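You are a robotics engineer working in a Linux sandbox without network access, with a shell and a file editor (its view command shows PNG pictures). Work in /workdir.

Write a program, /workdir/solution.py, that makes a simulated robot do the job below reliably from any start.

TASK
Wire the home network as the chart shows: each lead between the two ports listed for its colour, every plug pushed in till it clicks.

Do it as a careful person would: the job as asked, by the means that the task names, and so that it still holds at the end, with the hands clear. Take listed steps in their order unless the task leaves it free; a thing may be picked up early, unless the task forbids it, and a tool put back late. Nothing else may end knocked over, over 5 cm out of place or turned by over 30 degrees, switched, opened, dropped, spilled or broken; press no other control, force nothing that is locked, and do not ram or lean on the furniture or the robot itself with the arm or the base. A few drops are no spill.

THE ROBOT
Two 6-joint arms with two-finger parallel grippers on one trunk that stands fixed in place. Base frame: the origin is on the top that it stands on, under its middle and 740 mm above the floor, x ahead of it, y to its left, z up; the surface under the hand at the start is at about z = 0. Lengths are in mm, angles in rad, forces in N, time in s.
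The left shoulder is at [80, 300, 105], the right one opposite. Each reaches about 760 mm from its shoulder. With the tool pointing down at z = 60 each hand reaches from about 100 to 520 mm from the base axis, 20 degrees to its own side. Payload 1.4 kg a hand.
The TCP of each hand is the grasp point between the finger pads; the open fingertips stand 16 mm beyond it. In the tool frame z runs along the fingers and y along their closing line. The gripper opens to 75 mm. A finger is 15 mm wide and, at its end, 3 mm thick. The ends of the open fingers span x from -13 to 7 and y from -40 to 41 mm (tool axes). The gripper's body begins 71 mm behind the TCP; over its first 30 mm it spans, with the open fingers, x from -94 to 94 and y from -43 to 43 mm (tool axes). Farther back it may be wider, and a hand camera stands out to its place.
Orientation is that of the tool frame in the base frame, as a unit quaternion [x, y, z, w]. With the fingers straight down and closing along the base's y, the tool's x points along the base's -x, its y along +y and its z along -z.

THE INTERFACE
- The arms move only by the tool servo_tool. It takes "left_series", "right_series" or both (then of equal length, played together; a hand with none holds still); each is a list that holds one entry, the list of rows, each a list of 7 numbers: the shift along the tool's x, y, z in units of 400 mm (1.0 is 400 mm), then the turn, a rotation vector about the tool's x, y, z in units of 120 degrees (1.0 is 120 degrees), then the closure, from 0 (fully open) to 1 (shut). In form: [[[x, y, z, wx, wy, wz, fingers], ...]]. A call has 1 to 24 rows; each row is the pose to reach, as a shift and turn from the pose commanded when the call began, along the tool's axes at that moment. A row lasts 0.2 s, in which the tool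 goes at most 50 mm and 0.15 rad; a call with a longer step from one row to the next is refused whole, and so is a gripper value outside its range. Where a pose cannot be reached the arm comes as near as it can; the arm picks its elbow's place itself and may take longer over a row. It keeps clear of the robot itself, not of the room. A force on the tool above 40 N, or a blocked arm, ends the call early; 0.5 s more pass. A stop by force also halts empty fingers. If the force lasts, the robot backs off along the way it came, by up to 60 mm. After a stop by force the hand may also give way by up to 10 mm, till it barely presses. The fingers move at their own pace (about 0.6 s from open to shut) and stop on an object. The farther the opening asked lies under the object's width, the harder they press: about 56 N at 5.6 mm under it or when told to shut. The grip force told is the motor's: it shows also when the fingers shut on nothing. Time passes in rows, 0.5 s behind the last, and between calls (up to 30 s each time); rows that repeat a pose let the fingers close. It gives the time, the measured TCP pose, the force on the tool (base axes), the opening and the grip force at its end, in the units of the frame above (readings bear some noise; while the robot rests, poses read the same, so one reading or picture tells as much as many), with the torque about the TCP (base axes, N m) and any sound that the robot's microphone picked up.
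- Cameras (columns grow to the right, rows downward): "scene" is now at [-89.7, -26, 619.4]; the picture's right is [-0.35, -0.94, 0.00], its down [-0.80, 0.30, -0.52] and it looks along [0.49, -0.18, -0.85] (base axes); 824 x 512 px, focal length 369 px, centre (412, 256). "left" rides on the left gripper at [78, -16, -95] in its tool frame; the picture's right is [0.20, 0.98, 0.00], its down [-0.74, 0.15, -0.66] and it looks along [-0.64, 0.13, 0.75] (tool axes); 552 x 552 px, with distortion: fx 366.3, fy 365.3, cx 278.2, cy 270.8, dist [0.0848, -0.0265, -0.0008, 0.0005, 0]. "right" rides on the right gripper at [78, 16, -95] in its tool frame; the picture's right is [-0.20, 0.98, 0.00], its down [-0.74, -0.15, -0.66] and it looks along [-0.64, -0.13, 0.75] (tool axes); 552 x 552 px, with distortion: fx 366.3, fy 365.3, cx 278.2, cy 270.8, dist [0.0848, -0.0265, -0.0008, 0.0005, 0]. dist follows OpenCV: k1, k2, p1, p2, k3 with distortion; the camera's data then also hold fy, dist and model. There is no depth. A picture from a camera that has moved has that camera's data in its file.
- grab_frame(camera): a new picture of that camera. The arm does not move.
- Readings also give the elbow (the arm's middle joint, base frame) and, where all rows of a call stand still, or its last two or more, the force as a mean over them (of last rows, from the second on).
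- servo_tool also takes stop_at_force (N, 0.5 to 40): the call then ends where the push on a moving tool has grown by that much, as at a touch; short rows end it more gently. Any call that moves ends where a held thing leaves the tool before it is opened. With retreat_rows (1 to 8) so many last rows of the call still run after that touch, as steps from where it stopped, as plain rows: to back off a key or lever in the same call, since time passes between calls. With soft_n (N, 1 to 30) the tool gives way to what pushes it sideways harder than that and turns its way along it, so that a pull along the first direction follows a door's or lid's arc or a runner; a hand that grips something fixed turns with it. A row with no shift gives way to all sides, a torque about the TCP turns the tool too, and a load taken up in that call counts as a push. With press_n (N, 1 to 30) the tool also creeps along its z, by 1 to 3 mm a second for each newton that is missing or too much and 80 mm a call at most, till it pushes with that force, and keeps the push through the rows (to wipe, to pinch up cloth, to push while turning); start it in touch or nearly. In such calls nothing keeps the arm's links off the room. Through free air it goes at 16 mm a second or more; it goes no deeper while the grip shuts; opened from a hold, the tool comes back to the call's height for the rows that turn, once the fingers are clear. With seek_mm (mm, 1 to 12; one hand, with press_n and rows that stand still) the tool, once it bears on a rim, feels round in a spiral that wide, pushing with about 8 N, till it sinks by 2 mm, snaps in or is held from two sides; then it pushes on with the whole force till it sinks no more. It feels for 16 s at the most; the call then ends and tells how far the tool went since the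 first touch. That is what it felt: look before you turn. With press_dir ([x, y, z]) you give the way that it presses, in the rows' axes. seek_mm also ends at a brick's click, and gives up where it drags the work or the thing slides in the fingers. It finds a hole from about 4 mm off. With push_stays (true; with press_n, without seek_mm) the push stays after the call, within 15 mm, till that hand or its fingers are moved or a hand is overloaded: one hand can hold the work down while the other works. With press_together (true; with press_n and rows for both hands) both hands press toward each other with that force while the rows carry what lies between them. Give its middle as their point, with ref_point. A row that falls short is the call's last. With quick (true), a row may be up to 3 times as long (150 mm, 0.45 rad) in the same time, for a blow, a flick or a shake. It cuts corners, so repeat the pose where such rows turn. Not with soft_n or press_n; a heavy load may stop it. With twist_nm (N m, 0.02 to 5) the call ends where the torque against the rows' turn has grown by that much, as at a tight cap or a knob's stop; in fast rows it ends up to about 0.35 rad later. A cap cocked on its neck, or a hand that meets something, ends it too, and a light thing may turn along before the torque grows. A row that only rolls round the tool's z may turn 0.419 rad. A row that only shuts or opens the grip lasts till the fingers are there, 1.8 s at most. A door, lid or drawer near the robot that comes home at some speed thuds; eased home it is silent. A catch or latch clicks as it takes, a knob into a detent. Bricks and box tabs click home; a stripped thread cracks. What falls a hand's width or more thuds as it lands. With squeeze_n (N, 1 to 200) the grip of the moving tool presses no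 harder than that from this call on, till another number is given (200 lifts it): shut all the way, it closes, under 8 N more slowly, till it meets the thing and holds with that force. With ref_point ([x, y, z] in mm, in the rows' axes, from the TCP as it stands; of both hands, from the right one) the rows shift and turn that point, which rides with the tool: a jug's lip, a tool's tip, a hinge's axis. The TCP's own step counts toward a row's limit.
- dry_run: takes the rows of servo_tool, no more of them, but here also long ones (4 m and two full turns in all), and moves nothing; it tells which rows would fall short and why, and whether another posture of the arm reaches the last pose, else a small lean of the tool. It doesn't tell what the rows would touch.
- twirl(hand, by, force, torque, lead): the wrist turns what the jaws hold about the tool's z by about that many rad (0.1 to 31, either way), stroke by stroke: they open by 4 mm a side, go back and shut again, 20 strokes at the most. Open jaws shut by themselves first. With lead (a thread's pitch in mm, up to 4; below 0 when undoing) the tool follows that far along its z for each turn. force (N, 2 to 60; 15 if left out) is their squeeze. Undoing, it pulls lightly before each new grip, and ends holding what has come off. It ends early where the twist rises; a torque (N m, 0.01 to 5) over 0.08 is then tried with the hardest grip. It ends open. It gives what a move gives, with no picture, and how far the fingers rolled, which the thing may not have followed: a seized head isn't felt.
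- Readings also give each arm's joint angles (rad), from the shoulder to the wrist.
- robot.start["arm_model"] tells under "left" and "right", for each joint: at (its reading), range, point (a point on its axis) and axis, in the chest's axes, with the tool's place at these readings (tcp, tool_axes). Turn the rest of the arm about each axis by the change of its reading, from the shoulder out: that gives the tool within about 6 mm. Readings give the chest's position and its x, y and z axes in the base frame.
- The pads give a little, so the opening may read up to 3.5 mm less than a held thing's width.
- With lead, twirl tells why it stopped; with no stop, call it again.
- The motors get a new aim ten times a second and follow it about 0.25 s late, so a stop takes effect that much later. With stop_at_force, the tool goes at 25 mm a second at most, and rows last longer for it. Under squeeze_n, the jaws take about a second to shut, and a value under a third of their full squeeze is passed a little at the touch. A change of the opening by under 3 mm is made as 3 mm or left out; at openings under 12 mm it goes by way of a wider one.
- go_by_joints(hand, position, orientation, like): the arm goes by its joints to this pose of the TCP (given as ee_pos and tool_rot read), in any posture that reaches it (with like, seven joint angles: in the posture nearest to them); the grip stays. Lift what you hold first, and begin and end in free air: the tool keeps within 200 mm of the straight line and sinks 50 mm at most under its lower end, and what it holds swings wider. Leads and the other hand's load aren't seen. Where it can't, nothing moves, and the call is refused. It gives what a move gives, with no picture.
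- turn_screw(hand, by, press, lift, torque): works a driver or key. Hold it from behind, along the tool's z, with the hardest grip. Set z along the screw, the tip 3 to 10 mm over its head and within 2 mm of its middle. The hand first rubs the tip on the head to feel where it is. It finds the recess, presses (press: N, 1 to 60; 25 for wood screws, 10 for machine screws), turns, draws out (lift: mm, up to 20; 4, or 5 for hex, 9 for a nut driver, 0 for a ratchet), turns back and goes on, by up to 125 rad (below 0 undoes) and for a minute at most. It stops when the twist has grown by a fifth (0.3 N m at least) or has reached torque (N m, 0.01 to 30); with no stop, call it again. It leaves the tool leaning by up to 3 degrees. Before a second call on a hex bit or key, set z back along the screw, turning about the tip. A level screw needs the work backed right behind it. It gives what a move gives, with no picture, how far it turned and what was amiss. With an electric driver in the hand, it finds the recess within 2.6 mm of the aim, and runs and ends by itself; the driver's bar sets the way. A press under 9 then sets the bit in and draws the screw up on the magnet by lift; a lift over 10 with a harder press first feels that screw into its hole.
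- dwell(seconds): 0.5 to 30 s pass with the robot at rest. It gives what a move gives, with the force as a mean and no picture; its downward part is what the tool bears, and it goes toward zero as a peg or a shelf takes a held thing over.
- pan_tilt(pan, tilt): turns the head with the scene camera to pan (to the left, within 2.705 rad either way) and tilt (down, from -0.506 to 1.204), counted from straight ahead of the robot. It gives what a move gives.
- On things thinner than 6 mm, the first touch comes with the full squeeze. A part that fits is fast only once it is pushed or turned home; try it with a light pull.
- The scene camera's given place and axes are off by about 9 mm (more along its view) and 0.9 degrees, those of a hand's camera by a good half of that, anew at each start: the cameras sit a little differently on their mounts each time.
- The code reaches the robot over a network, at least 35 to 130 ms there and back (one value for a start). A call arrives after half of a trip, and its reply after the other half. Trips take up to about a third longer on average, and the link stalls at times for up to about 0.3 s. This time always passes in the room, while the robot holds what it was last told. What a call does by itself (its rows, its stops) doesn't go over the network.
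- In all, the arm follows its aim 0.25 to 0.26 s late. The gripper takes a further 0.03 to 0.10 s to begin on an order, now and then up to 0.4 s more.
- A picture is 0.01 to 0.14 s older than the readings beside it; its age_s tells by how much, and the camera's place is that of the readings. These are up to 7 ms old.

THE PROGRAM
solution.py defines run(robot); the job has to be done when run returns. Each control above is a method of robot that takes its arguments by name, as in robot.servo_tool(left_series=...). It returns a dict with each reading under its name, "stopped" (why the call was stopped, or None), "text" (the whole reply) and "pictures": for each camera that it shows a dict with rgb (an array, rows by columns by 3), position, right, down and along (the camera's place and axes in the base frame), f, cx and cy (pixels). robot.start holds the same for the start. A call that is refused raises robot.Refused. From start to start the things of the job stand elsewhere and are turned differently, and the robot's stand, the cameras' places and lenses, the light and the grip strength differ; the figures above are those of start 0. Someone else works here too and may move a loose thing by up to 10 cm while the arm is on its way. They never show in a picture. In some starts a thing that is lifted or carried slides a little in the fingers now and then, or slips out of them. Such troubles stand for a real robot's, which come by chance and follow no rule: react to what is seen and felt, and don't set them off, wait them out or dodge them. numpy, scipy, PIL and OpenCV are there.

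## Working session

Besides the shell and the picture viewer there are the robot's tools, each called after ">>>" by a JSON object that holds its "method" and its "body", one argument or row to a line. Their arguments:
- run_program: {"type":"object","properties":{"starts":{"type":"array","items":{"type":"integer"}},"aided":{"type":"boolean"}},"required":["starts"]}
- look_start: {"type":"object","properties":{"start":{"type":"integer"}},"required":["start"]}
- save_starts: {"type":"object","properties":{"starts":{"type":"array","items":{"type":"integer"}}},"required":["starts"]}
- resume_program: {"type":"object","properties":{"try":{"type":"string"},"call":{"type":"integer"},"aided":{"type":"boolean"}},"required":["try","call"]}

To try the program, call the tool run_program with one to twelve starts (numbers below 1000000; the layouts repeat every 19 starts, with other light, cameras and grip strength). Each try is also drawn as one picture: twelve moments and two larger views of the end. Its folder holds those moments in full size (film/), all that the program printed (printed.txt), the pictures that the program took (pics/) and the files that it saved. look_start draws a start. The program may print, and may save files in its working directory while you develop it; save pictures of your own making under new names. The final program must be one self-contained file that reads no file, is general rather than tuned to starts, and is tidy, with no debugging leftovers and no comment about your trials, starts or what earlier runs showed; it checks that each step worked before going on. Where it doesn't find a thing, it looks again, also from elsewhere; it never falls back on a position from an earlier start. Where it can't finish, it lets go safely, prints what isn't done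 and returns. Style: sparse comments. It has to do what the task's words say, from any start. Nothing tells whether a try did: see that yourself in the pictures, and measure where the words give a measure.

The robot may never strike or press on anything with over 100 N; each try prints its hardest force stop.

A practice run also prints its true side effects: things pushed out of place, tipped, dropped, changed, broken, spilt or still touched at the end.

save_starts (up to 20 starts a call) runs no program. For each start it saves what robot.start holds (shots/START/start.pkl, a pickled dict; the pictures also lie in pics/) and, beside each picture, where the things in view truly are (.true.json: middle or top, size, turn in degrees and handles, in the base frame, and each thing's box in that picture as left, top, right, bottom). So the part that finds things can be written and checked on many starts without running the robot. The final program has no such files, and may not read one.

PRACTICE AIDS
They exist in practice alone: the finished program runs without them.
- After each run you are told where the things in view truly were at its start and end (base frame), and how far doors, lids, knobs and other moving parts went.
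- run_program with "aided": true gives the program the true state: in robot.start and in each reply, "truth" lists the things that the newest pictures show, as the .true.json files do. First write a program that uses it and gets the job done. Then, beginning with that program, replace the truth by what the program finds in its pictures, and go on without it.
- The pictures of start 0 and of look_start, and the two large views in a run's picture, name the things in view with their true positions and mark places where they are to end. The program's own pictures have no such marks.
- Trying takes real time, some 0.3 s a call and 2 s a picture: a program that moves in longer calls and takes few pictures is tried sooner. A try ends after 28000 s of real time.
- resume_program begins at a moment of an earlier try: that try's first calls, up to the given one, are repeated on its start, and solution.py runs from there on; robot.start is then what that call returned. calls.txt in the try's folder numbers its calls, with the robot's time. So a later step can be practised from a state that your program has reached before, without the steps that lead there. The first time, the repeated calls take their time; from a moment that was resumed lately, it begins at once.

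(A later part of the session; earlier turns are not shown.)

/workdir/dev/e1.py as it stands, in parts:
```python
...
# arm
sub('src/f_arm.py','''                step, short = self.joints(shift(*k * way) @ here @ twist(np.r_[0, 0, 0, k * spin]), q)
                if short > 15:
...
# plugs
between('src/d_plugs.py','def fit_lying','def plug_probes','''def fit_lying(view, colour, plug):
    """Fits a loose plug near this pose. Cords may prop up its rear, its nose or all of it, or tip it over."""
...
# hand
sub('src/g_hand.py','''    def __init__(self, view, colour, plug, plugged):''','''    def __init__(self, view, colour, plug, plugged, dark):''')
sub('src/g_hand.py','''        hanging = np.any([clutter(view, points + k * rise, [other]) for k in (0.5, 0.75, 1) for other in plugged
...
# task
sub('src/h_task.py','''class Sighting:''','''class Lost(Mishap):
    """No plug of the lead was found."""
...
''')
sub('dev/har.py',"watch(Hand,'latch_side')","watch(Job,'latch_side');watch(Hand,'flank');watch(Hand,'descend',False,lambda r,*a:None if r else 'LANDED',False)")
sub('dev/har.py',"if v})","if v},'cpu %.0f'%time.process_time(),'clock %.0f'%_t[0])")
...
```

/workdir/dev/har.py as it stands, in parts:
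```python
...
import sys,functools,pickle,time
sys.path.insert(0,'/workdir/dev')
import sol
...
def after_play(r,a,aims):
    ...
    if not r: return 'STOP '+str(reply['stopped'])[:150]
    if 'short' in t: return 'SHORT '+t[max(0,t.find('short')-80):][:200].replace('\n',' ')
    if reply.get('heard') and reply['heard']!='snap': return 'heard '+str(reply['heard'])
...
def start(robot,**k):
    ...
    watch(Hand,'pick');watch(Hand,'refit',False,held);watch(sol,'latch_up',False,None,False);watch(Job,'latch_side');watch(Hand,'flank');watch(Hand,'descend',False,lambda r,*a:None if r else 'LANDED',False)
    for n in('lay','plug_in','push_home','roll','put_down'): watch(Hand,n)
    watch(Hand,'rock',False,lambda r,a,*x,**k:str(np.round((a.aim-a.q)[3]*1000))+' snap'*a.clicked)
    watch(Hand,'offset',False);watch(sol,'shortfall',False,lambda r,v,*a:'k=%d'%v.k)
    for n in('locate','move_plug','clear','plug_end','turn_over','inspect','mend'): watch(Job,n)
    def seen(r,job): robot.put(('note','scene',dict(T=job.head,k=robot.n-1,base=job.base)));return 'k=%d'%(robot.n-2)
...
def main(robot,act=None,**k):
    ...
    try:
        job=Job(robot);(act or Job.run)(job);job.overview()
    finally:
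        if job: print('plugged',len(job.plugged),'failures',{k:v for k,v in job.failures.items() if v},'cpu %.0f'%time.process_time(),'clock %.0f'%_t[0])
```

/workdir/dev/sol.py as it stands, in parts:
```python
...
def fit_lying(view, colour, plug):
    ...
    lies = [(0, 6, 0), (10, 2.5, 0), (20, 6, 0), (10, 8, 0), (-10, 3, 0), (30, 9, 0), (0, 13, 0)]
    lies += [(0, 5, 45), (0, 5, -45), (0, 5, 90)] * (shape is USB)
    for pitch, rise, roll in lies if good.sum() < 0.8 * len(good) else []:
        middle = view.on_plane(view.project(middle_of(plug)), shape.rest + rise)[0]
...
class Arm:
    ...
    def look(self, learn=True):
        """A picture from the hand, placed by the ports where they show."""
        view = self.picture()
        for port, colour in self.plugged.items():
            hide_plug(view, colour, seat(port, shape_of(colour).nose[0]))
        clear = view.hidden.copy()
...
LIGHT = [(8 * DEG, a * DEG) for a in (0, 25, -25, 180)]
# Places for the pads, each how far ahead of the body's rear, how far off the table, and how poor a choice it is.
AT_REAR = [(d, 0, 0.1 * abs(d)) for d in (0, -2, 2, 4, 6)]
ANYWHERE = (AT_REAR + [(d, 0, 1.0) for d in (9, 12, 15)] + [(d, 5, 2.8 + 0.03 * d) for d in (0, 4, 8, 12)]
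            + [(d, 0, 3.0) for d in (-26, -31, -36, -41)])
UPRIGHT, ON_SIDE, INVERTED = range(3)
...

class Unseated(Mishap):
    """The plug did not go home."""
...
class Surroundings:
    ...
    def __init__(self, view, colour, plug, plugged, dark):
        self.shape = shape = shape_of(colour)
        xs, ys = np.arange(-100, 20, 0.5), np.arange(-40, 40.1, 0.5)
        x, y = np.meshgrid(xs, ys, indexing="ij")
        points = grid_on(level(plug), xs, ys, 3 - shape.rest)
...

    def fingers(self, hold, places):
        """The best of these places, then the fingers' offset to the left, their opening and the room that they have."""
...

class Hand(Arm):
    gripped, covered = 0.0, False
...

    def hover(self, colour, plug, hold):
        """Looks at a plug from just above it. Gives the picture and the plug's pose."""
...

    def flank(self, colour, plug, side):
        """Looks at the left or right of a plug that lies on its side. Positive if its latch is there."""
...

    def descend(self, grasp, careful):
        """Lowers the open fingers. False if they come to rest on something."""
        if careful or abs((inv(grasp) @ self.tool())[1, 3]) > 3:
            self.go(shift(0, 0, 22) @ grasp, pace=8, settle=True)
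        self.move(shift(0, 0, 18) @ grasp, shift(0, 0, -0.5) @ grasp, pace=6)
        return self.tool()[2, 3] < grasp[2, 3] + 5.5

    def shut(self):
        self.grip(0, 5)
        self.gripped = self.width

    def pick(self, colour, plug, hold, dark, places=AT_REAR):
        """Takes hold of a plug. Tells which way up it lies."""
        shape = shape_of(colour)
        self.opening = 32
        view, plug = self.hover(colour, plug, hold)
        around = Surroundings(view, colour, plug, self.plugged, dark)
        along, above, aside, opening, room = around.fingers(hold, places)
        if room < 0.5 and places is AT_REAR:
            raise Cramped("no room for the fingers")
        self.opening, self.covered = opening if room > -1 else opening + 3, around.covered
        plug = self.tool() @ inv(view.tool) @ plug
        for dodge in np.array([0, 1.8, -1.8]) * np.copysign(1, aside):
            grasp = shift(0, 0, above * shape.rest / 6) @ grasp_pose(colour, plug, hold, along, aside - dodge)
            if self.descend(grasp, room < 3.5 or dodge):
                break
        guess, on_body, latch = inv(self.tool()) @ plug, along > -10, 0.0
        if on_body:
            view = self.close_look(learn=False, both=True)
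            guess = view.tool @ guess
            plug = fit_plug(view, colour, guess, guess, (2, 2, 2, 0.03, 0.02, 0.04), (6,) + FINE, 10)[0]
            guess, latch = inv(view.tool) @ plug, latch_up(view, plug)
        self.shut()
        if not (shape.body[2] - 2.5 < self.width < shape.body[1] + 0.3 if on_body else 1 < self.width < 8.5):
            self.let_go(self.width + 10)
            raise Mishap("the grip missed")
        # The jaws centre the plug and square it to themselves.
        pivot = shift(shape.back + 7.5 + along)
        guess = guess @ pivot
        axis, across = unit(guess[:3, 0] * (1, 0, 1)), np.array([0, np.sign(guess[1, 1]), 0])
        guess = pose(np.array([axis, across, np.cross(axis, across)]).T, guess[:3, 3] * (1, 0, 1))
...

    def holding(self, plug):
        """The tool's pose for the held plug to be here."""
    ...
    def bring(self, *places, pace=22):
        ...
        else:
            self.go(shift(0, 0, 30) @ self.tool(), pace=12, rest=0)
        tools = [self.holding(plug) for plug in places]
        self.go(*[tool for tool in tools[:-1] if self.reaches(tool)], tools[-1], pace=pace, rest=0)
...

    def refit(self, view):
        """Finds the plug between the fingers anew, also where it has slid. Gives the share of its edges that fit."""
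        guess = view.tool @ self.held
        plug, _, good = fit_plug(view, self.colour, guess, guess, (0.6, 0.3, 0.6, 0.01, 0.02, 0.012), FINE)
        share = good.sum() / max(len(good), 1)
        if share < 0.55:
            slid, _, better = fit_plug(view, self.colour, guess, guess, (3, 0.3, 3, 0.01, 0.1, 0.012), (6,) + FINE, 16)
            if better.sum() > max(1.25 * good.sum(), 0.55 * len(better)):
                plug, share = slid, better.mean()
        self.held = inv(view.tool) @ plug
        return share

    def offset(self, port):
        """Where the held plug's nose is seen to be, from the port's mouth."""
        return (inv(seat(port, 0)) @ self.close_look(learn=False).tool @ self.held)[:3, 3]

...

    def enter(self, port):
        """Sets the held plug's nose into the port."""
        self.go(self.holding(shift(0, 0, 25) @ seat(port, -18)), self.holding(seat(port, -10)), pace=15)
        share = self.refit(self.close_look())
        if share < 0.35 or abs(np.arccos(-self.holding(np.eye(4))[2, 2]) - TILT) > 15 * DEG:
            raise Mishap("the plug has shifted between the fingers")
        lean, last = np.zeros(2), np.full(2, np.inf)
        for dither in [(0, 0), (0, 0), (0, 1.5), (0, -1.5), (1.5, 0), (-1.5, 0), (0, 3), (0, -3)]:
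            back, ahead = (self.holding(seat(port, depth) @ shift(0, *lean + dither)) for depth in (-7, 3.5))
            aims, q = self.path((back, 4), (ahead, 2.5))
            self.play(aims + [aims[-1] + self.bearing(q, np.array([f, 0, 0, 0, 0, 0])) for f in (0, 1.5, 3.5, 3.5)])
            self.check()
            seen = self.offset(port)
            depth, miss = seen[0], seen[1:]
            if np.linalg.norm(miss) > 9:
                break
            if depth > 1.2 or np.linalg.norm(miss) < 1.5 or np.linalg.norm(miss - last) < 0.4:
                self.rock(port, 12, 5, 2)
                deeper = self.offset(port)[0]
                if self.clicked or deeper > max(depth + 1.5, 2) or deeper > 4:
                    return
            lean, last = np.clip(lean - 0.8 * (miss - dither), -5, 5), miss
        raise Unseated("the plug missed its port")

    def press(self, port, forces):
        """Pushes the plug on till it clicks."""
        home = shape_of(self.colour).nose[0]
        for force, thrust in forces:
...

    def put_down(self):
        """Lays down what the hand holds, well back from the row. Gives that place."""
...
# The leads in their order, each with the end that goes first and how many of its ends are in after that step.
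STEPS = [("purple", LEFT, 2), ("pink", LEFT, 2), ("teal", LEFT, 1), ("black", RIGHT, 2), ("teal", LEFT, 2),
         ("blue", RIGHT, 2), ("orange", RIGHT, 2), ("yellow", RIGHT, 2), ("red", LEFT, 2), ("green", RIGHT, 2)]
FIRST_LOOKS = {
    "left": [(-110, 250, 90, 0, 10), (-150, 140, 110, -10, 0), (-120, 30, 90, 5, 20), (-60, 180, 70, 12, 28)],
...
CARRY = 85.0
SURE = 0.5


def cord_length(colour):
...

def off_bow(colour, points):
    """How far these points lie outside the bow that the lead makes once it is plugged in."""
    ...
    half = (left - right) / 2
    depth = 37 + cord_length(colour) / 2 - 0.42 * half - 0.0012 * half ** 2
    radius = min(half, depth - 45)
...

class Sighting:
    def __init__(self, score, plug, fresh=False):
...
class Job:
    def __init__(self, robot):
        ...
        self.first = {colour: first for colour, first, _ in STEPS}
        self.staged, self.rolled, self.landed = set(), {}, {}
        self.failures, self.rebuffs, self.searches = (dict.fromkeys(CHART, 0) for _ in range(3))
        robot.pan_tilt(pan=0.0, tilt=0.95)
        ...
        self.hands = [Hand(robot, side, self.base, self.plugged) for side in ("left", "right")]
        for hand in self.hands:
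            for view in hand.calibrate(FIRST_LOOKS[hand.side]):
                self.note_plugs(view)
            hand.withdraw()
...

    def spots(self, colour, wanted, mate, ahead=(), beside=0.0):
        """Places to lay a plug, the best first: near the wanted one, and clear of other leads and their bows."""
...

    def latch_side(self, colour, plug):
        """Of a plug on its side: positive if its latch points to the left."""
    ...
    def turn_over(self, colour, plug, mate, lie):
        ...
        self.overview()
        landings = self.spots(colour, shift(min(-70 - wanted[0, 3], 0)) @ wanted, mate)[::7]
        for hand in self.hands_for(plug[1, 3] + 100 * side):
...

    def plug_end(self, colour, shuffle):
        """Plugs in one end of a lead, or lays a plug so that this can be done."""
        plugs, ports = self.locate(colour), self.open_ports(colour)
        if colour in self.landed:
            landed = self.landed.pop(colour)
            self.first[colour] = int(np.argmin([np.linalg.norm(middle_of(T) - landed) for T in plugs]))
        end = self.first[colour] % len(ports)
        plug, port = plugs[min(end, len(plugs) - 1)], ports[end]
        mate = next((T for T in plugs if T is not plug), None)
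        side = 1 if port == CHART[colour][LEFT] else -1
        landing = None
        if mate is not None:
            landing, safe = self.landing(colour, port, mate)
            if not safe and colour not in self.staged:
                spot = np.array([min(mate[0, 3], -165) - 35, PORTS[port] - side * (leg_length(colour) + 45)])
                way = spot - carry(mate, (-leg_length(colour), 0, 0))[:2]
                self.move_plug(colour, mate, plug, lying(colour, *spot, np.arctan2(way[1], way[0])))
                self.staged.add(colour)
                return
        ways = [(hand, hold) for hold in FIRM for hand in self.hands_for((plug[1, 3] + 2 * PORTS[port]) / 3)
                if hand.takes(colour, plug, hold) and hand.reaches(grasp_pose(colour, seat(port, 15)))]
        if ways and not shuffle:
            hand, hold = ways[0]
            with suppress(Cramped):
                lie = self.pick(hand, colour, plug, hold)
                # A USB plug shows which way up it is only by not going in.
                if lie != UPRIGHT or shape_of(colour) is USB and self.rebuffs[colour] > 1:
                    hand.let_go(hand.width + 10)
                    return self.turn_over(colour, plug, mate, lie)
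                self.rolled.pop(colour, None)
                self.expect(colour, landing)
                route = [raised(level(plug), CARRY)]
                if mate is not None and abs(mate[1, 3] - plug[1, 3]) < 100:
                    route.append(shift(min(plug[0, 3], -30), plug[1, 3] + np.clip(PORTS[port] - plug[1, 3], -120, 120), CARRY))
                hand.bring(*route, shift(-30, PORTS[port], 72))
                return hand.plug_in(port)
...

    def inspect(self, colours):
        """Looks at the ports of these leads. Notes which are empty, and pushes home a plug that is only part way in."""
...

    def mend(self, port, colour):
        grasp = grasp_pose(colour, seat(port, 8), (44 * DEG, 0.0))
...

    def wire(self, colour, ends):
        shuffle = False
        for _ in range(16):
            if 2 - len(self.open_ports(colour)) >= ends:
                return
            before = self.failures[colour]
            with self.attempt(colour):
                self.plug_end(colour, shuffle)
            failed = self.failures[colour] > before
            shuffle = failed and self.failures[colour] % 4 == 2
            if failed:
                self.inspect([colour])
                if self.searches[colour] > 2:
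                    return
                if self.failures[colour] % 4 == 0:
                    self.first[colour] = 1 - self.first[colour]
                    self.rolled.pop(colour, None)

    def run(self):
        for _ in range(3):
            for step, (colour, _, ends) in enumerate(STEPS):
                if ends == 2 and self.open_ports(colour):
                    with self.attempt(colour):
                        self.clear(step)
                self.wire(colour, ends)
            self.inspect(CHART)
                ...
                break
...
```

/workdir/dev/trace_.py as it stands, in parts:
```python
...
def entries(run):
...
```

```bash
cd /workdir/dev; cat > /tmp/e2.py <<'E'
import sys;sys.path.insert(0,'/workdir/dev')
from ed import *
D='src/d_plugs.py';G='src/g_hand.py'
sub(D,'''    lies += [(0, 5, 45), (0, 5, -45), (0, 5, 90)] * (shape is USB)
''','''    lies += [(0, 4, 45), (0, 4, -45)] + [(0, 4, 90)] * (shape is USB)
''')
sub(G,'''class Unseated(Mishap):''','''class Fumbled(Mishap):
    """The fingers did not get hold of the plug."""


class Unseated(Mishap):''')
sub(G,'''        self.shape = shape = shape_of(colour)
        xs, ys''','''        self.shape = shape = shape_of(colour)
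        self.plug, self.ports = level(plug), np.array([PORTS[port] for port in plugged])
        xs, ys''')
between(G,'    def fingers(self','class Hand(','''    def strikes(self, pads, hold):
        """Whether the upper part of the fingers would meet the row or a plug in it."""
        ahead = np.linspace(-25, 15, 9) if hold in FIRM else np.linspace(-10, 34, 9)
        x, y, _ = grid_on(self.plug @ pads, ahead, np.linspace(-19, 19, 9), 0).reshape(-1, 3).T
        return x.max() > -1 or (np.abs(y[x > -50, None] - self.ports) < 7).any()

    def fingers(self, hold, places):
        """The best of these places, then the fingers' offset to the left, their opening and the room that they have."""
        span, across = np.meshgrid(np.arange(-11, 5.5) if hold in FIRM else np.arange(-7, 7.5), np.arange(-28, 28.1, 0.5))
        offsets, options = across[:, 0], []
        for along, above, cost in places:
            pads = shift(self.shape.back + 7.5 + along) @ turn(hold[1])
            others = self.high if above else self.low
            room = 0.5 * cv2.distanceTransform(np.uint8(~(self.own | others)), cv2.DIST_L2, 3)
            spots = 2 * (carry(pads, np.dstack([span, across, 0 * span]))[..., 1::-1] + (40, 100))
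            # The jaws must not sweep anything else in.
            met = offsets[sample(np.float32(others), spots).max(1) > 0.5]
            beyond = (offsets >= met[met >= 0].min(initial=99)) | (offsets <= met[met <= 0].max(initial=-99))
            free = np.minimum(sample(room, spots).min(1) - 1.7, np.where(beyond, -2, 5.5))
            merit = free - 0.12 * np.abs(np.abs(offsets) - (9 if along > -10 else 5))
            left, right = (np.where(side * offsets > 0, merit, -np.inf).argmax() for side in (1, -1))
            least = min(free[left], free[right])
            if not self.strikes(pads, hold) and (along > -10 or least > 0.3):
                options.append((min(merit[left], merit[right]) - cost - 4 * (least < 0.3), along, above,
                                (offsets[left] + offsets[right]) / 2, offsets[left] - offsets[right] - 3.2, least))
        if not options:
            raise Cramped("no room for the fingers")
        return max(options)[1:]


''')
between(G,'    def hover(self','    def flank(','''    def hover(self, colour, plug, hold, roughly=False):
        """Looks at a plug from just above it. Gives the picture and the plug's pose."""
        self.travel(shift(0, 0, 32) @ grasp_pose(colour, plug, hold), settle=True)
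        view = self.close_look(both=True)
        fitted, good = fit_lying(view, colour, plug)
        if good.sum() >= max(16, 0.4 * len(good)):
            return view, fitted
        x, y, _ = middle_of(plug)
        found = find_plugs(view, colour, (x - 16, x + 16, y - 16, y + 16), True)
        if not found:
            raise Mishap("the plug is not there")
        if not roughly:
            raise Cramped("the plug does not show well")
        return view, grounded(view, colour, found[0][1])

''')
between(G,'    def descend(self','    def holding(','''    def descend(self, grasp, careful):
        """Lowers the open fingers. False if they come to rest on something."""
        if careful or abs((inv(grasp) @ self.tool())[1, 3]) > 3:
            self.go(shift(0, 0, 24) @ grasp, pace=8, settle=True)
        self.move(shift(0, 0, 20) @ grasp, grasp, pace=6)
        if self.stopped or self.tool()[2, 3] > grasp[2, 3] + 15:
            self.let_go(self.opening)
            raise Fumbled("the fingers met something")
        return self.tool()[2, 3] < grasp[2, 3] + 7

    def shut(self):
        self.grip(0, 5)
        self.gripped = self.width

    def pick(self, colour, plug, hold, dark, places=AT_REAR):
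        """Takes hold of a plug. Tells which way up it lies."""
        shape = shape_of(colour)
        self.opening = 32
        view, plug = self.hover(colour, plug, hold, places is ANYWHERE)
        around = Surroundings(view, colour, plug, self.plugged, dark)
        along, above, aside, opening, room = around.fingers(hold, places)
        if room < 0.5 and places is AT_REAR:
            raise Cramped("no room for the fingers")
        self.opening, self.covered = opening if room > -1 else opening + 3, around.covered
        plug = self.tool() @ inv(view.tool) @ plug
        for dodge in np.array([0, 1.8, -1.8]) * np.copysign(1, aside):
            grasp = shift(0, 0, 0.75 * shape.rest if above else -2) @ grasp_pose(colour, plug, hold, along, aside - dodge)
            if self.descend(grasp, room < 3.5 or dodge):
                break
        guess, on_body, latch = inv(self.tool()) @ plug, along > -10, 0.0
        if on_body:
            view = self.close_look(learn=False, both=True)
            guess, tips = view.tool @ guess, carry(view.tool, (5, 0, 16))[2]
            plug = fit_plug(view, colour, guess, guess, (2, 2, 2, 0.03, 0.02, 0.04), (6,) + FINE, 10)[0]
            guess, latch = inv(view.tool) @ grounded(view, colour, plug, tips * (tips < 3)), latch_up(view, plug)
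        self.shut()
        # A plug that is only to be moved may be caught across its corners.
        widest = shape.body[1] + (4.5 if places is ANYWHERE and room > 1 else 0.3)
        if self.stopped or not (shape.body[2] - 2.5 < self.width < widest if on_body else 1 < self.width < 7):
            self.let_go(self.width + 10)
            raise Fumbled("the grip missed")
        # The jaws centre the plug and square it to themselves.
        pivot = shift(shape.back + 7.5 + along)
        guess = guess @ pivot
        axis, across = unit(guess[:3, 0] * (1, 0, 1)), np.array([0, np.sign(guess[1, 1]), 0])
        guess = pose(np.array([axis, across, np.cross(axis, across)]).T, guess[:3, 3] * (1, 0, 1))
        self.held, self.colour = guess @ inv(pivot), colour
        self.gripped = min(self.width, shape.body[2] - 1)
        if places is ANYWHERE:
            return None
        view = self.close_look(learn=False)
        latch += latch_up(view, self.refit(view)[0])
        return ON_SIDE if self.width < shape.body[1] - 2 else INVERTED if latch < 2 and shape is NETWORK else UPRIGHT

''')
sub(G,'''each how far ahead of the body's rear, how far off the table, and how poor a choice it is.
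AT_REAR = [(d, 0, 0.1 * abs(d)) for d in (0, -2, 2, 4, 6)]
ANYWHERE = (AT_REAR + [(d, 0, 1.0) for d in (9, 12, 15)] + [(d, 5, 2.8 + 0.03 * d) for d in (0, 4, 8, 12)]
            + [(d, 0, 3.0) for d in (-26, -31, -36, -41)])''','''each how far ahead of the body's rear, whether above the cords, and how poor a choice it is.
AT_REAR = [(d, False, 0.1 * abs(d)) for d in (0, -2, 2, 4, 6)]
ANYWHERE = (AT_REAR + [(d, False, 1.0) for d in (9, 12, 15)] + [(d, True, 2.8 + 0.03 * d) for d in (0, 4, 8, 12)]
            + [(d, False, 1.7 - 0.05 * d) for d in range(-26, -57, -5)])''')
between(G,'    def refit(self','    def offset(','''    def refit(self, view):
        """Finds the plug between the fingers anew, also where it has slid. Gives the fit and the share of edges that agree."""
        guess, eye = view.tool @ self.held, view.T[:3, 3]
        plug, _, good = fit_plug(view, self.colour, guess, guess, (0.6, 0.3, 0.6, 0.01, 0.02, 0.012), FINE)
        share = good.sum() / max(len(good), 1)
        if share < 0.55:
            slid, _, better = fit_plug(view, self.colour, guess, guess, (3, 0.3, 3, 0.01, 0.1, 0.012), (6,) + FINE, 16)
            if better.sum() > max(1.25 * good.sum(), 0.55 * len(better)):
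                plug, share = slid, better.mean()
        # A small change in the plug's distance is not believed.
        farther = np.linalg.norm(middle_of(plug) - eye) - np.linalg.norm(middle_of(guess) - eye)
        self.held = inv(view.tool) @ shift(*unit(eye - middle_of(plug)) * np.clip(farther, -5, 5)) @ plug
        return plug, share

''')
between(G,'    def enter(self','    def press(','''    def enter(self, port):
        """Sets the held plug's nose into the port."""
        self.go(self.holding(shift(0, 0, 25) @ seat(port, -18)), self.holding(seat(port, -10)), pace=15)
        share = self.refit(self.close_look())[1]
        if share < 0.3 or abs(np.arccos(-self.holding(np.eye(4))[2, 2]) - TILT) > 15 * DEG:
            raise Mishap("the plug has shifted between the fingers")
        lean, last = np.zeros(2), np.full(2, np.inf)
        for dither in [(0, 0), (0, 0), (0, 1.5), (0, -1.5), (1.5, 0), (-1.5, 0), (0, 3), (0, -3)]:
            back, ahead = (self.holding(seat(port, depth) @ shift(0, *lean + dither)) for depth in (-8, 2.5))
            aims, q = self.path((back, 4), (ahead, 2.5))
            self.play(aims + [aims[-1] + self.bearing(q, np.array([f, 0, 0, 0, 0, 0])) for f in (0, 1.5, 3.5, 3.5)])
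            self.check()
            seen = self.offset(port)
            depth, miss = seen[0], seen[1:]
            if np.linalg.norm(miss) > 12:
                break
            # A nose that comes to the same place whatever the aim is caught by the port's mouth.
            caught = np.linalg.norm(miss - last) < 0.5
            if caught or np.linalg.norm(miss - dither) < 2 or depth > 1.5 and np.linalg.norm(miss) < 3.8:
                self.rock(port, 20 if caught else 12, 4, 2, 4 * caught)
                seen = self.offset(port)
                if self.clicked or seen[0] > np.clip(depth + 1.5, 2, 4.5) and np.linalg.norm(seen[1:]) < 3.8:
                    return
            lean, last = np.clip(lean - 0.8 * (miss - dither), -8, 8), miss
        raise Unseated("the plug missed its port")

''')
between(G,'    def put_down(self',None,'''    def can_lay(self, plug):
        return self.reaches(self.holding(plug)) and self.reaches(shift(0, 0, 55) @ self.holding(plug))

    def back_out(self):
        """Draws the held plug straight back, if it is at a port."""
        here = self.tool() @ self.held
        if here[0, 3] > -30 and here[2, 3] > 15:
            self.go(self.holding(shift(-30 - here[0, 3]) @ here), pace=6)
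''')
sub(G,'''            self.go(shift(0, 0, 30) @ self.tool(), pace=12, rest=0)
''','''            self.go(raised(self.tool(), 45), pace=12, rest=0)
        self.covered = False
''')

H='src/h_task.py'
between(H,'STEPS = [','FIRST_LOOKS','''STEPS = [("purple", LEFT, 2), ("green", RIGHT, 2), ("pink", LEFT, 2), ("teal", LEFT, 1), ("black", RIGHT, 2),
         ("teal", LEFT, 2), ("blue", RIGHT, 2), ("orange", RIGHT, 2), ("red", LEFT, 2), ("yellow", LEFT, 2)]
# Where a lead's plugs can wait: clear of the leads that come before it, and of those that the second end would fall on.
WAITING = {"purple": (-110, -175), "green": (-190, -90), "pink": (-150, -275), "teal": (-130, -440), "black": (-110, -365),
           "blue": (-185, 30), "orange": (-165, 110), "red": (-100, 240), "yellow": (-110, 130)}
''')
sub(H,'''SURE = 0.5
''','''SURE = 0.5
GRID = np.moveaxis(np.mgrid[-340:30:2, -560:421:2, 3:4][..., 0], 0, -1).astype(float)
''')
sub(H,'''        self.staged, self.rolled, self.landed = set(), {}, {}
''','''        self.staged, self.rolled, self.landed, self.laid = set(), {}, {}, {colour: [] for colour in CHART}
''')
between(H,'    def spots(self','    def latch_side(','''    def crowding(self, colour, mate, ahead):
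        """How much lies on each cell of the table, or will once the leads ahead are in."""
        taken = np.float32(clutter(self.scene, GRID, [c for c in HUES if c != colour]) | (GRID[..., 0] > -6))
        others = [seen.plug for other in CHART if other != colour for seen in self.likely(other)]
        for plug in others + [mate] * (mate is not None):
            along, aside, _ = np.moveaxis(carry(inv(level(plug)), GRID), -1, 0)
            taken += 2 * (np.hypot(along + 22, aside) < 16) + 0.5 * (np.abs(along + 85) < 50) * (np.abs(aside) < 4)
        for other in set(ahead) | set(self.bows()):
            gap = off_bow(other, GRID)
            taken += 5 * (gap < 8) + 0.06 * ramp(gap, 45, 8)
        return taken

    def spots(self, colour, wishes, mate, ahead=(), beside=0.0):
        """Places to lay a plug, the best first: near a wish and clear of other leads. Beside leaves room to its left."""
        x, y, _ = np.moveaxis(GRID, -1, 0)
        taken = self.crowding(colour, None if beside else mate, ahead)
        stale = sum(30 * (np.hypot(x - T[0, 3], y - T[1, 3]) < 22) for T in self.laid[colour][-3:])
        allowed = (x >= -270) & (x <= -30) & (y >= -490) & (y <= 340) & (x % 8 == 0) & (y % 8 == 0)
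        for port in set(CHART[colour]) & set(self.plugged):
            allowed &= np.hypot(x - 12, y - PORTS[port]) < cord_length(colour) + 10
        options = []
        for k, wish in enumerate(wishes):
            around = np.moveaxis(np.mgrid[-80:81:2, -80:81:2, 0:1][..., 0], 0, -1) @ wish[:3, :3]
            footprint = (np.abs(around[..., 0] + 24) < 27) & (np.abs(around[..., 1] - beside / 2) < 16 + abs(beside) / 2)
            cost = 2 * cv2.filter2D(taken, -1, np.float32(footprint)) + np.hypot(x - wish[0, 3], y - wish[1, 3]) + stale + 6 * k
            if mate is not None and not beside:
                cost += 3 * np.maximum(25 - (y - mate[1, 3]) * np.sign(wish[1, 3] - mate[1, 3]), 0)
            options += zip(cost[allowed], x[allowed], y[allowed], [heading(wish)] * allowed.sum())
        return [lying(colour, *option[1:]) for option in sorted(options)[:500]]

    def wishes(self, colour, plug, mate, ahead):
        """Where a plug would lie best, and how far to its left its mate will follow it."""
        if len(self.open_ports(colour)) == 1:
            port = next(port for port in CHART[colour] if port in self.plugged)
            side = np.sign(heading(plug)) if 45 < abs(heading(plug)) / DEG < 135 else inward(colour, port)
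            bend = lying(colour, 5 - leg_length(colour), PORTS[port] + 30 * side)
            return [bend @ turn(side * a * DEG) @ shift(leg_length(colour) - 15) for a in (85, 100, 70, 55, 115, 40)], 0.0
        side = 0.0 if mate is None else np.sign(middle_of(plug)[1] - middle_of(mate)[1])
        place = lying(colour, *WAITING[colour])
        if mate is not None and np.linalg.norm((mate - place)[:2, 3]) < 55 and not any(
                self.blocks(colour, middle_of(mate), other) for other in ahead):
            return [lying(colour, mate[0, 3], mate[1, 3] + 42 * side)], 0.0
        return [place @ shift(0, 20 * side)], -40 * side * (plug[0, 3] > place[0, 3] + 60)

    def ways(self, colour, plug, holds, y):
        """The hands and holds that can take a plug. After a failure another comes first."""
        ways = [(hand, hold) for hold in holds for hand in self.hands_for(y) if hand.takes(colour, plug, hold)]
        plain = [way for way in ways if way[1][1] != np.pi]
        turned = self.failures[colour] % max(len(plain), 1)
        return plain[turned:] + plain[:turned] + ways[len(plain):]

    def fit_for(self, colour, target):
        """Whether a hand that reaches an open port of this lead can take a plug from here."""
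        return any(hand.takes(colour, target, along=-4) and any(
            hand.reaches(grasp_pose(colour, seat(port, 15))) for port in self.open_ports(colour)) for hand in self.hands)

    def move_plug(self, colour, plug, mate, ahead=()):
        """Lays a plug in a clear place, from where it can be taken to its port."""
        self.overview()
        wishes, beside = self.wishes(colour, plug, mate, ahead)
        targets, ways = self.spots(colour, wishes, mate, ahead, beside), self.ways(colour, plug, FIRM + LIGHT, plug[1, 3])
        way = next(((hand, hold) for target in targets if ways and self.fit_for(colour, target) for hand, hold in ways
                    if hand.takes(colour, target, (hold[0], np.pi * (hold[1] == np.pi)))), None)
        if way is None:
            raise Cramped("the plug is out of reach")
        self.pick(way[0], colour, plug, way[1], ANYWHERE)
        self.set_down(way[0], targets, mate, beside)

    def set_down(self, hand, targets, mate, beside=0.0):
        colour, here = hand.colour, hand.tool() @ hand.held
        target = next((T for T in targets if hand.can_lay(T) and self.fit_for(colour, T)),
                      lying(colour, min(here[0, 3], -70), here[1, 3], heading(here)))
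        self.expect(colour, target, target @ shift(0, beside) if beside else mate)
        self.laid[colour].append(target)
        route = [raised(level(here), CARRY)]
        if beside:
            route += [raised(shift(*here[:3, 3]), CARRY + 20)] + [shift(-d, 0, 60) @ target for d in (20, 35)]
        hand.bring(*route, shift(0, 0, 55) @ target)
        hand.lay(target)

    def blocks(self, colour, middle, other):
        """Whether a plug that lies here is in the way of another lead."""
        if (colour, other) == ("yellow", "red"):
            return middle[1] > PORTS["firewall LAN"]
        if (colour, other) == ("teal", "black") and len(self.open_ports(colour)) == 1 and middle[0] > -140:
            return True
        return off_bow(other, middle) < 14

    def in_the_way(self, colour, other):
        return [seen.plug for seen in self.likely(colour) if self.blocks(colour, seen.middle, other)]

    def clear(self, step):
        """Moves the plugs of later leads out from where this lead will lie."""
        colour = STEPS[step][0]
        later = [name for name, _, ends in STEPS[step:] if ends == 2]
        tries = dict.fromkeys(CHART, 0)
        self.overview()
        while True:
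            waiting = [other for other in CHART if other != colour and tries[other] < 4 and self.in_the_way(other, colour)]
            if not waiting:
                return
            other = min(waiting, key=tries.get)
            tries[other] += 1
            with self.attempt(other):
                plugs = self.locate(other)
                blocking = [T for T in plugs if any(T is block for block in self.in_the_way(other, colour))]
                if blocking:
                    # The plug on the side that the lead is to go to, or that the noses point to, moves away from its mate.
                    leftward = WAITING[other][1] - blocking[-1][1, 3] - 20
                    leftward = leftward if abs(leftward) > 70 else heading(blocking[0])
                    plug = blocking[(tries[other] + (leftward > 0)) % len(blocking)]
                    ahead = later[:(later + [other]).index(other)]
                    self.move_plug(other, plug, next((T for T in plugs if T is not plug), None), ahead)
                    self.locate(other)

    @contextmanager
    def attempt(self, colour):
        """Where a step fails, the hands put down what they hold."""
        self.mishap = None
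        try:
            yield
        except Mishap as mishap:
            self.failures[colour] += 1
            self.rebuffs[colour] += isinstance(mishap, Unseated)
            self.mishap = mishap
            for hand in self.hands:
                if hand.held is not None:
                    self.put_down(hand)

    def put_down(self, hand):
        colour = hand.colour
        with suppress(Mishap):
            hand.back_out()
            here = hand.tool() @ hand.held
            others = [seen.plug for seen in self.loose[colour]] if len(self.open_ports(colour)) == 2 else []
            mate = others[-1] if others else None
            self.set_down(hand, self.spots(colour, self.wishes(colour, here, mate, ())[0], mate), mate)
        if hand.held is not None:
            with suppress(Mishap):
                here = hand.tool() @ hand.held
                hand.lay(lying(colour, min(here[0, 3], -60), here[1, 3], heading(here)))
        if hand.held is not None:
            with suppress(Mishap):
                hand.let_go(hand.width + 10)

    def landing(self, colour, port, mate):
        """Where the mate comes to lie as the other plug goes to this port, and whether that is a clear place."""
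        side, leg = inward(colour, port), leg_length(colour)
        bend = np.array([13 - leg, PORTS[port] + 20 * side, mate[2, 3]])
        way = middle_of(mate) - bend
        far = np.linalg.norm(way) + 22
        plug = shift(*bend) @ turn(np.arctan2(way[1], way[0])) @ shift(min(max(far, 0.65 * far + 0.35 * leg), leg + 12))
        points = carry(plug, [(-10, 0, 0), (-45, 0, 0)])
        margin = 14 + 14 * (points[:, 0] > -90)
        return plug, all((off_bow(other, points) > margin).all() for other in self.bows()) and side * way[1] > 20

''')
sub(H,'''def off_bow(colour''','''def inward(colour, port):
    """Positive if the lead's other port is to the left of this one."""
    return 1 if port == CHART[colour][RIGHT] else -1


def off_bow(colour''')
sub(H,"self.spots(colour, shift(min(-70 - wanted[0, 3], 0)) @ wanted, mate)[::7]","self.spots(colour, [shift(min(-70 - wanted[0, 3], 0)) @ wanted], mate)[::4]")
between(H,'    def plug_end(self','    def inspect(','''    def plug_end(self, colour, shuffle):
        """Plugs in one end of a lead, or lays a plug so that this can be done."""
        plugs, ports = self.locate(colour), self.open_ports(colour)
        if colour in self.landed:
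            landed = self.landed.pop(colour)
            self.first[colour] = int(np.argmin([np.linalg.norm(middle_of(T) - landed) for T in plugs]))
        end = self.first[colour] % len(ports)
        plug, port = plugs[min(end, len(plugs) - 1)], ports[end]
        mate, landing = next((T for T in plugs if T is not plug), None), None
        if mate is not None:
            landing, safe = self.landing(colour, port, mate)
            if not safe and colour not in self.staged:
                self.move_plug(colour, mate, plug)
                return self.staged.add(colour)
        ways = [(hand, hold) for hand, hold in self.ways(colour, plug, FIRM, (plug[1, 3] + 2 * PORTS[port]) / 3)
                if hand.reaches(grasp_pose(colour, seat(port, 15)))]
        if ways and not shuffle:
            hand, hold = ways[0]
            with suppress(Cramped):
                lie = self.pick(hand, colour, plug, hold)
                # A USB plug shows which way up it is only by not going in.
                if lie != UPRIGHT or shape_of(colour) is USB and self.rebuffs[colour] > 2:
                    hand.let_go(hand.width + 10)
                    return self.turn_over(colour, plug, mate, lie)
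                self.rolled.pop(colour, None)
                self.expect(colour, landing)
                route = [raised(level(plug), CARRY)]
                if mate is not None and abs(mate[1, 3] - plug[1, 3]) < 100:
                    route.append(shift(min(plug[0, 3], -30), plug[1, 3] + np.clip(PORTS[port] - plug[1, 3], -120, 120), CARRY))
                hand.bring(*route, shift(-30, PORTS[port], 72))
                self.tried_port = port
                return hand.plug_in(port)
        self.move_plug(colour, plug, mate)

''')
between(H,'    def inspect(self','    def mend(','''    def inspect(self, ports):
        """Looks at these ports. Notes which are empty, and pushes home a plug that is only part way in."""
        view = None
        for port in sorted(ports, key=PORTS.get):
            colour = next(colour for colour in CHART if port in CHART[colour])
            with self.attempt(colour):
                if view is None or abs(view.T[1, 3] - PORTS[port]) > 50:
                    view = self.look_at(0, PORTS[port] + 25, 85)
                    view.hidden = view.behind_hand
                short = shortfall(view, colour, port) if view.placed else 0.0
                if short is None:
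                    self.plugged.pop(port, None)
                elif short > 3.5 or port not in self.plugged:
                    self.plugged.pop(port, None)
                    self.mend(port, colour)

''')
between(H,'    def wire(self','        for hand in self.hands:\n            with suppress(Mishap):\n                hand.withdraw()','''    def wire(self, colour, ends):
        self.mishap = None
        for _ in range(14):
            if 2 - len(self.open_ports(colour)) >= ends or self.searches[colour] > 2:
                break
            shuffle, self.tried_port = isinstance(self.mishap, Fumbled), None
            with self.attempt(colour):
                self.plug_end(colour, shuffle)
            if self.mishap and self.failures[colour] % 5 == 0:
                self.first[colour] = 1 - self.first[colour]
                self.rolled.pop(colour, None)
            if self.mishap and self.tried_port:
                self.inspect([self.tried_port])
        self.searches[colour] = 0

    def run(self):
        with self.attempt("black"):
            self.locate("black")
        for _ in range(3):
            for step, (colour, _, ends) in enumerate(STEPS):
                if ends == 2 and self.open_ports(colour):
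                    with self.attempt(colour):
                        self.clear(step)
                self.wire(colour, ends)
            self.inspect(list(self.plugged))
            if len(self.bows()) == len(CHART):
                break
''')
sub(H,'''        self.failures, self.rebuffs, self.searches =''','''        self.mishap, self.tried_port = None, None
        self.failures, self.rebuffs, self.searches =''')
sub('src/f_arm.py','''        view = self.picture()
        for port, colour in self.plugged.items():''','''        view = self.picture()
        view.behind_hand = view.hidden.copy()
        for port, colour in self.plugged.items():''')
# dev
T='dev/trace_.py'
between(T,'def entries(run):','def unpack(','''def entries(run):
    for name in sorted(glob.glob(sorted(glob.glob(f'/workdir/runs/{run}*'),key=len)[0]+'/log*.pkl')):
        f=open(name,'rb')
        try:
            while 1: yield pickle.load(f)
        except (EOFError,pickle.UnpicklingError): pass
''')
sub(T,"out='log.pkl'):","out='log00.pkl',limit=2600):\n        s.limit=limit;s.part=0")
sub(T,"s.f.flush(); s.n+=1","s.f.flush(); s.n+=1\n        if s.f.tell()>36e6: s.part+=1;s.f=open('log%02d.pkl'%s.part,'wb')")
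sub(T,"            rr={k:v for k,v in r.items() if k not in('truth',)}\n","            rr=dict(r)\n            if r.get('clock',0)>s.limit: s.limit=1e9;raise Handover()\n")
between('dev/view.py','def log(run):','def pic(','''def log(run):
    if run not in _c:
        from trace_ import entries
        _c[run]=list(entries(run))
    return _c[run]
''')
A='dev/har.py'
sub(A,"for n in('lay','plug_in','push_home','roll','put_down'): watch(Hand,n)","for n in('lay','plug_in','push_home','roll'): watch(Hand,n)")
sub(A,"'turn_over','inspect','mend')","'turn_over','inspect','mend','put_down')")
sub(A,"        job=Job(robot);(act or Job.run)(job);job.overview()\n","""        job=Job(robot)
        try: (act or Job.run)(job)
        except Handover:
            print('TIME LIMIT')
            for h in job.hands:
                if h.held is not None: h.let_go(h.width+10)
        job.overview()
""")
sub(A,"    if 'short' in t:","    if 'out of reach' in t:")
E
python3 /tmp/e2.py && sh build.sh && python3 -c "import har" ; cat build.sh; python3 -m pyflakes sol.py 2>&1 | head
```

```text
cd /workdir; cat src/*.py > dev/sol.py
python3.13: No module named pyflakes
```

```bash
cd /workdir/dev; cat > /tmp/e3.py <<'E'
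import sys;sys.path.insert(0,'/workdir/dev')
from ed import *
G='src/g_hand.py';H='src/h_task.py'
sub(G,'''        self.gripped = min(self.width, shape.body[2] - 1)
        if places is ANYWHERE:
            return None
''','''        if places is ANYWHERE:
            self.gripped = 0.0
            return None
''')
sub(G,'grasp[2, 3] + 15:','grasp[2, 3] + 18:')
between(H,'    depth = 37 +','class Sighting','''    depth = 44 + cord_length(colour) / 2 - 0.0045 * half ** 2

    def spread(back):
        return half * (1 - ramp(back, 40, depth) ** 2) ** 0.7

    back, aside = -points[..., :1], np.abs(points[..., 1:2] - (left + right) / 2)
    curve = depth * np.sin(np.linspace(0, np.pi / 2, 32))
    gap = np.hypot(back - curve, aside - spread(curve)).min(-1)
    return np.where((aside < spread(back))[..., 0], -gap, gap)


''')
between(H,'        if (colour, other) == ("yellow", "red")','    def in_the_way','''        case = (colour, len(self.open_ports(colour)), other)
        return (off_bow(other, middle) < 14 + 12 * ramp(middle[0], -50, -130)
                or case == ("yellow", 2, "red") and middle[1] > PORTS["firewall LAN"]
                or case == ("teal", 1, "black") and middle[0] > -140)

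''')
sub(H,'''                short = shortfall(view, colour, port) if view.placed else 0.0
''','''                if not view.placed:
                    continue
                short = shortfall(view, colour, port)
''')
sub('dev/trace_.py','limit=2600','limit=2000')
E
python3 /tmp/e3.py && sh build.sh && python3 - <<'E'
import har,time
from sol import *
t=time.time();print(off_bow('purple',GRID).shape,time.time()-t,off_bow('purple',np.array([-212.,-110,6])),off_bow('pink',np.array([[-62.,-317,6],[-50,-200,0]])))
E
cd ..; printf 'import sys\nsys.path.insert(0,"/workdir/dev")\nimport har\ndef run(robot): har.main(robot)\n' > solution.py
```

```text
(185, 491) 0.21935367584228516 41.65854487988721 [ 22.05 -82.87]
```

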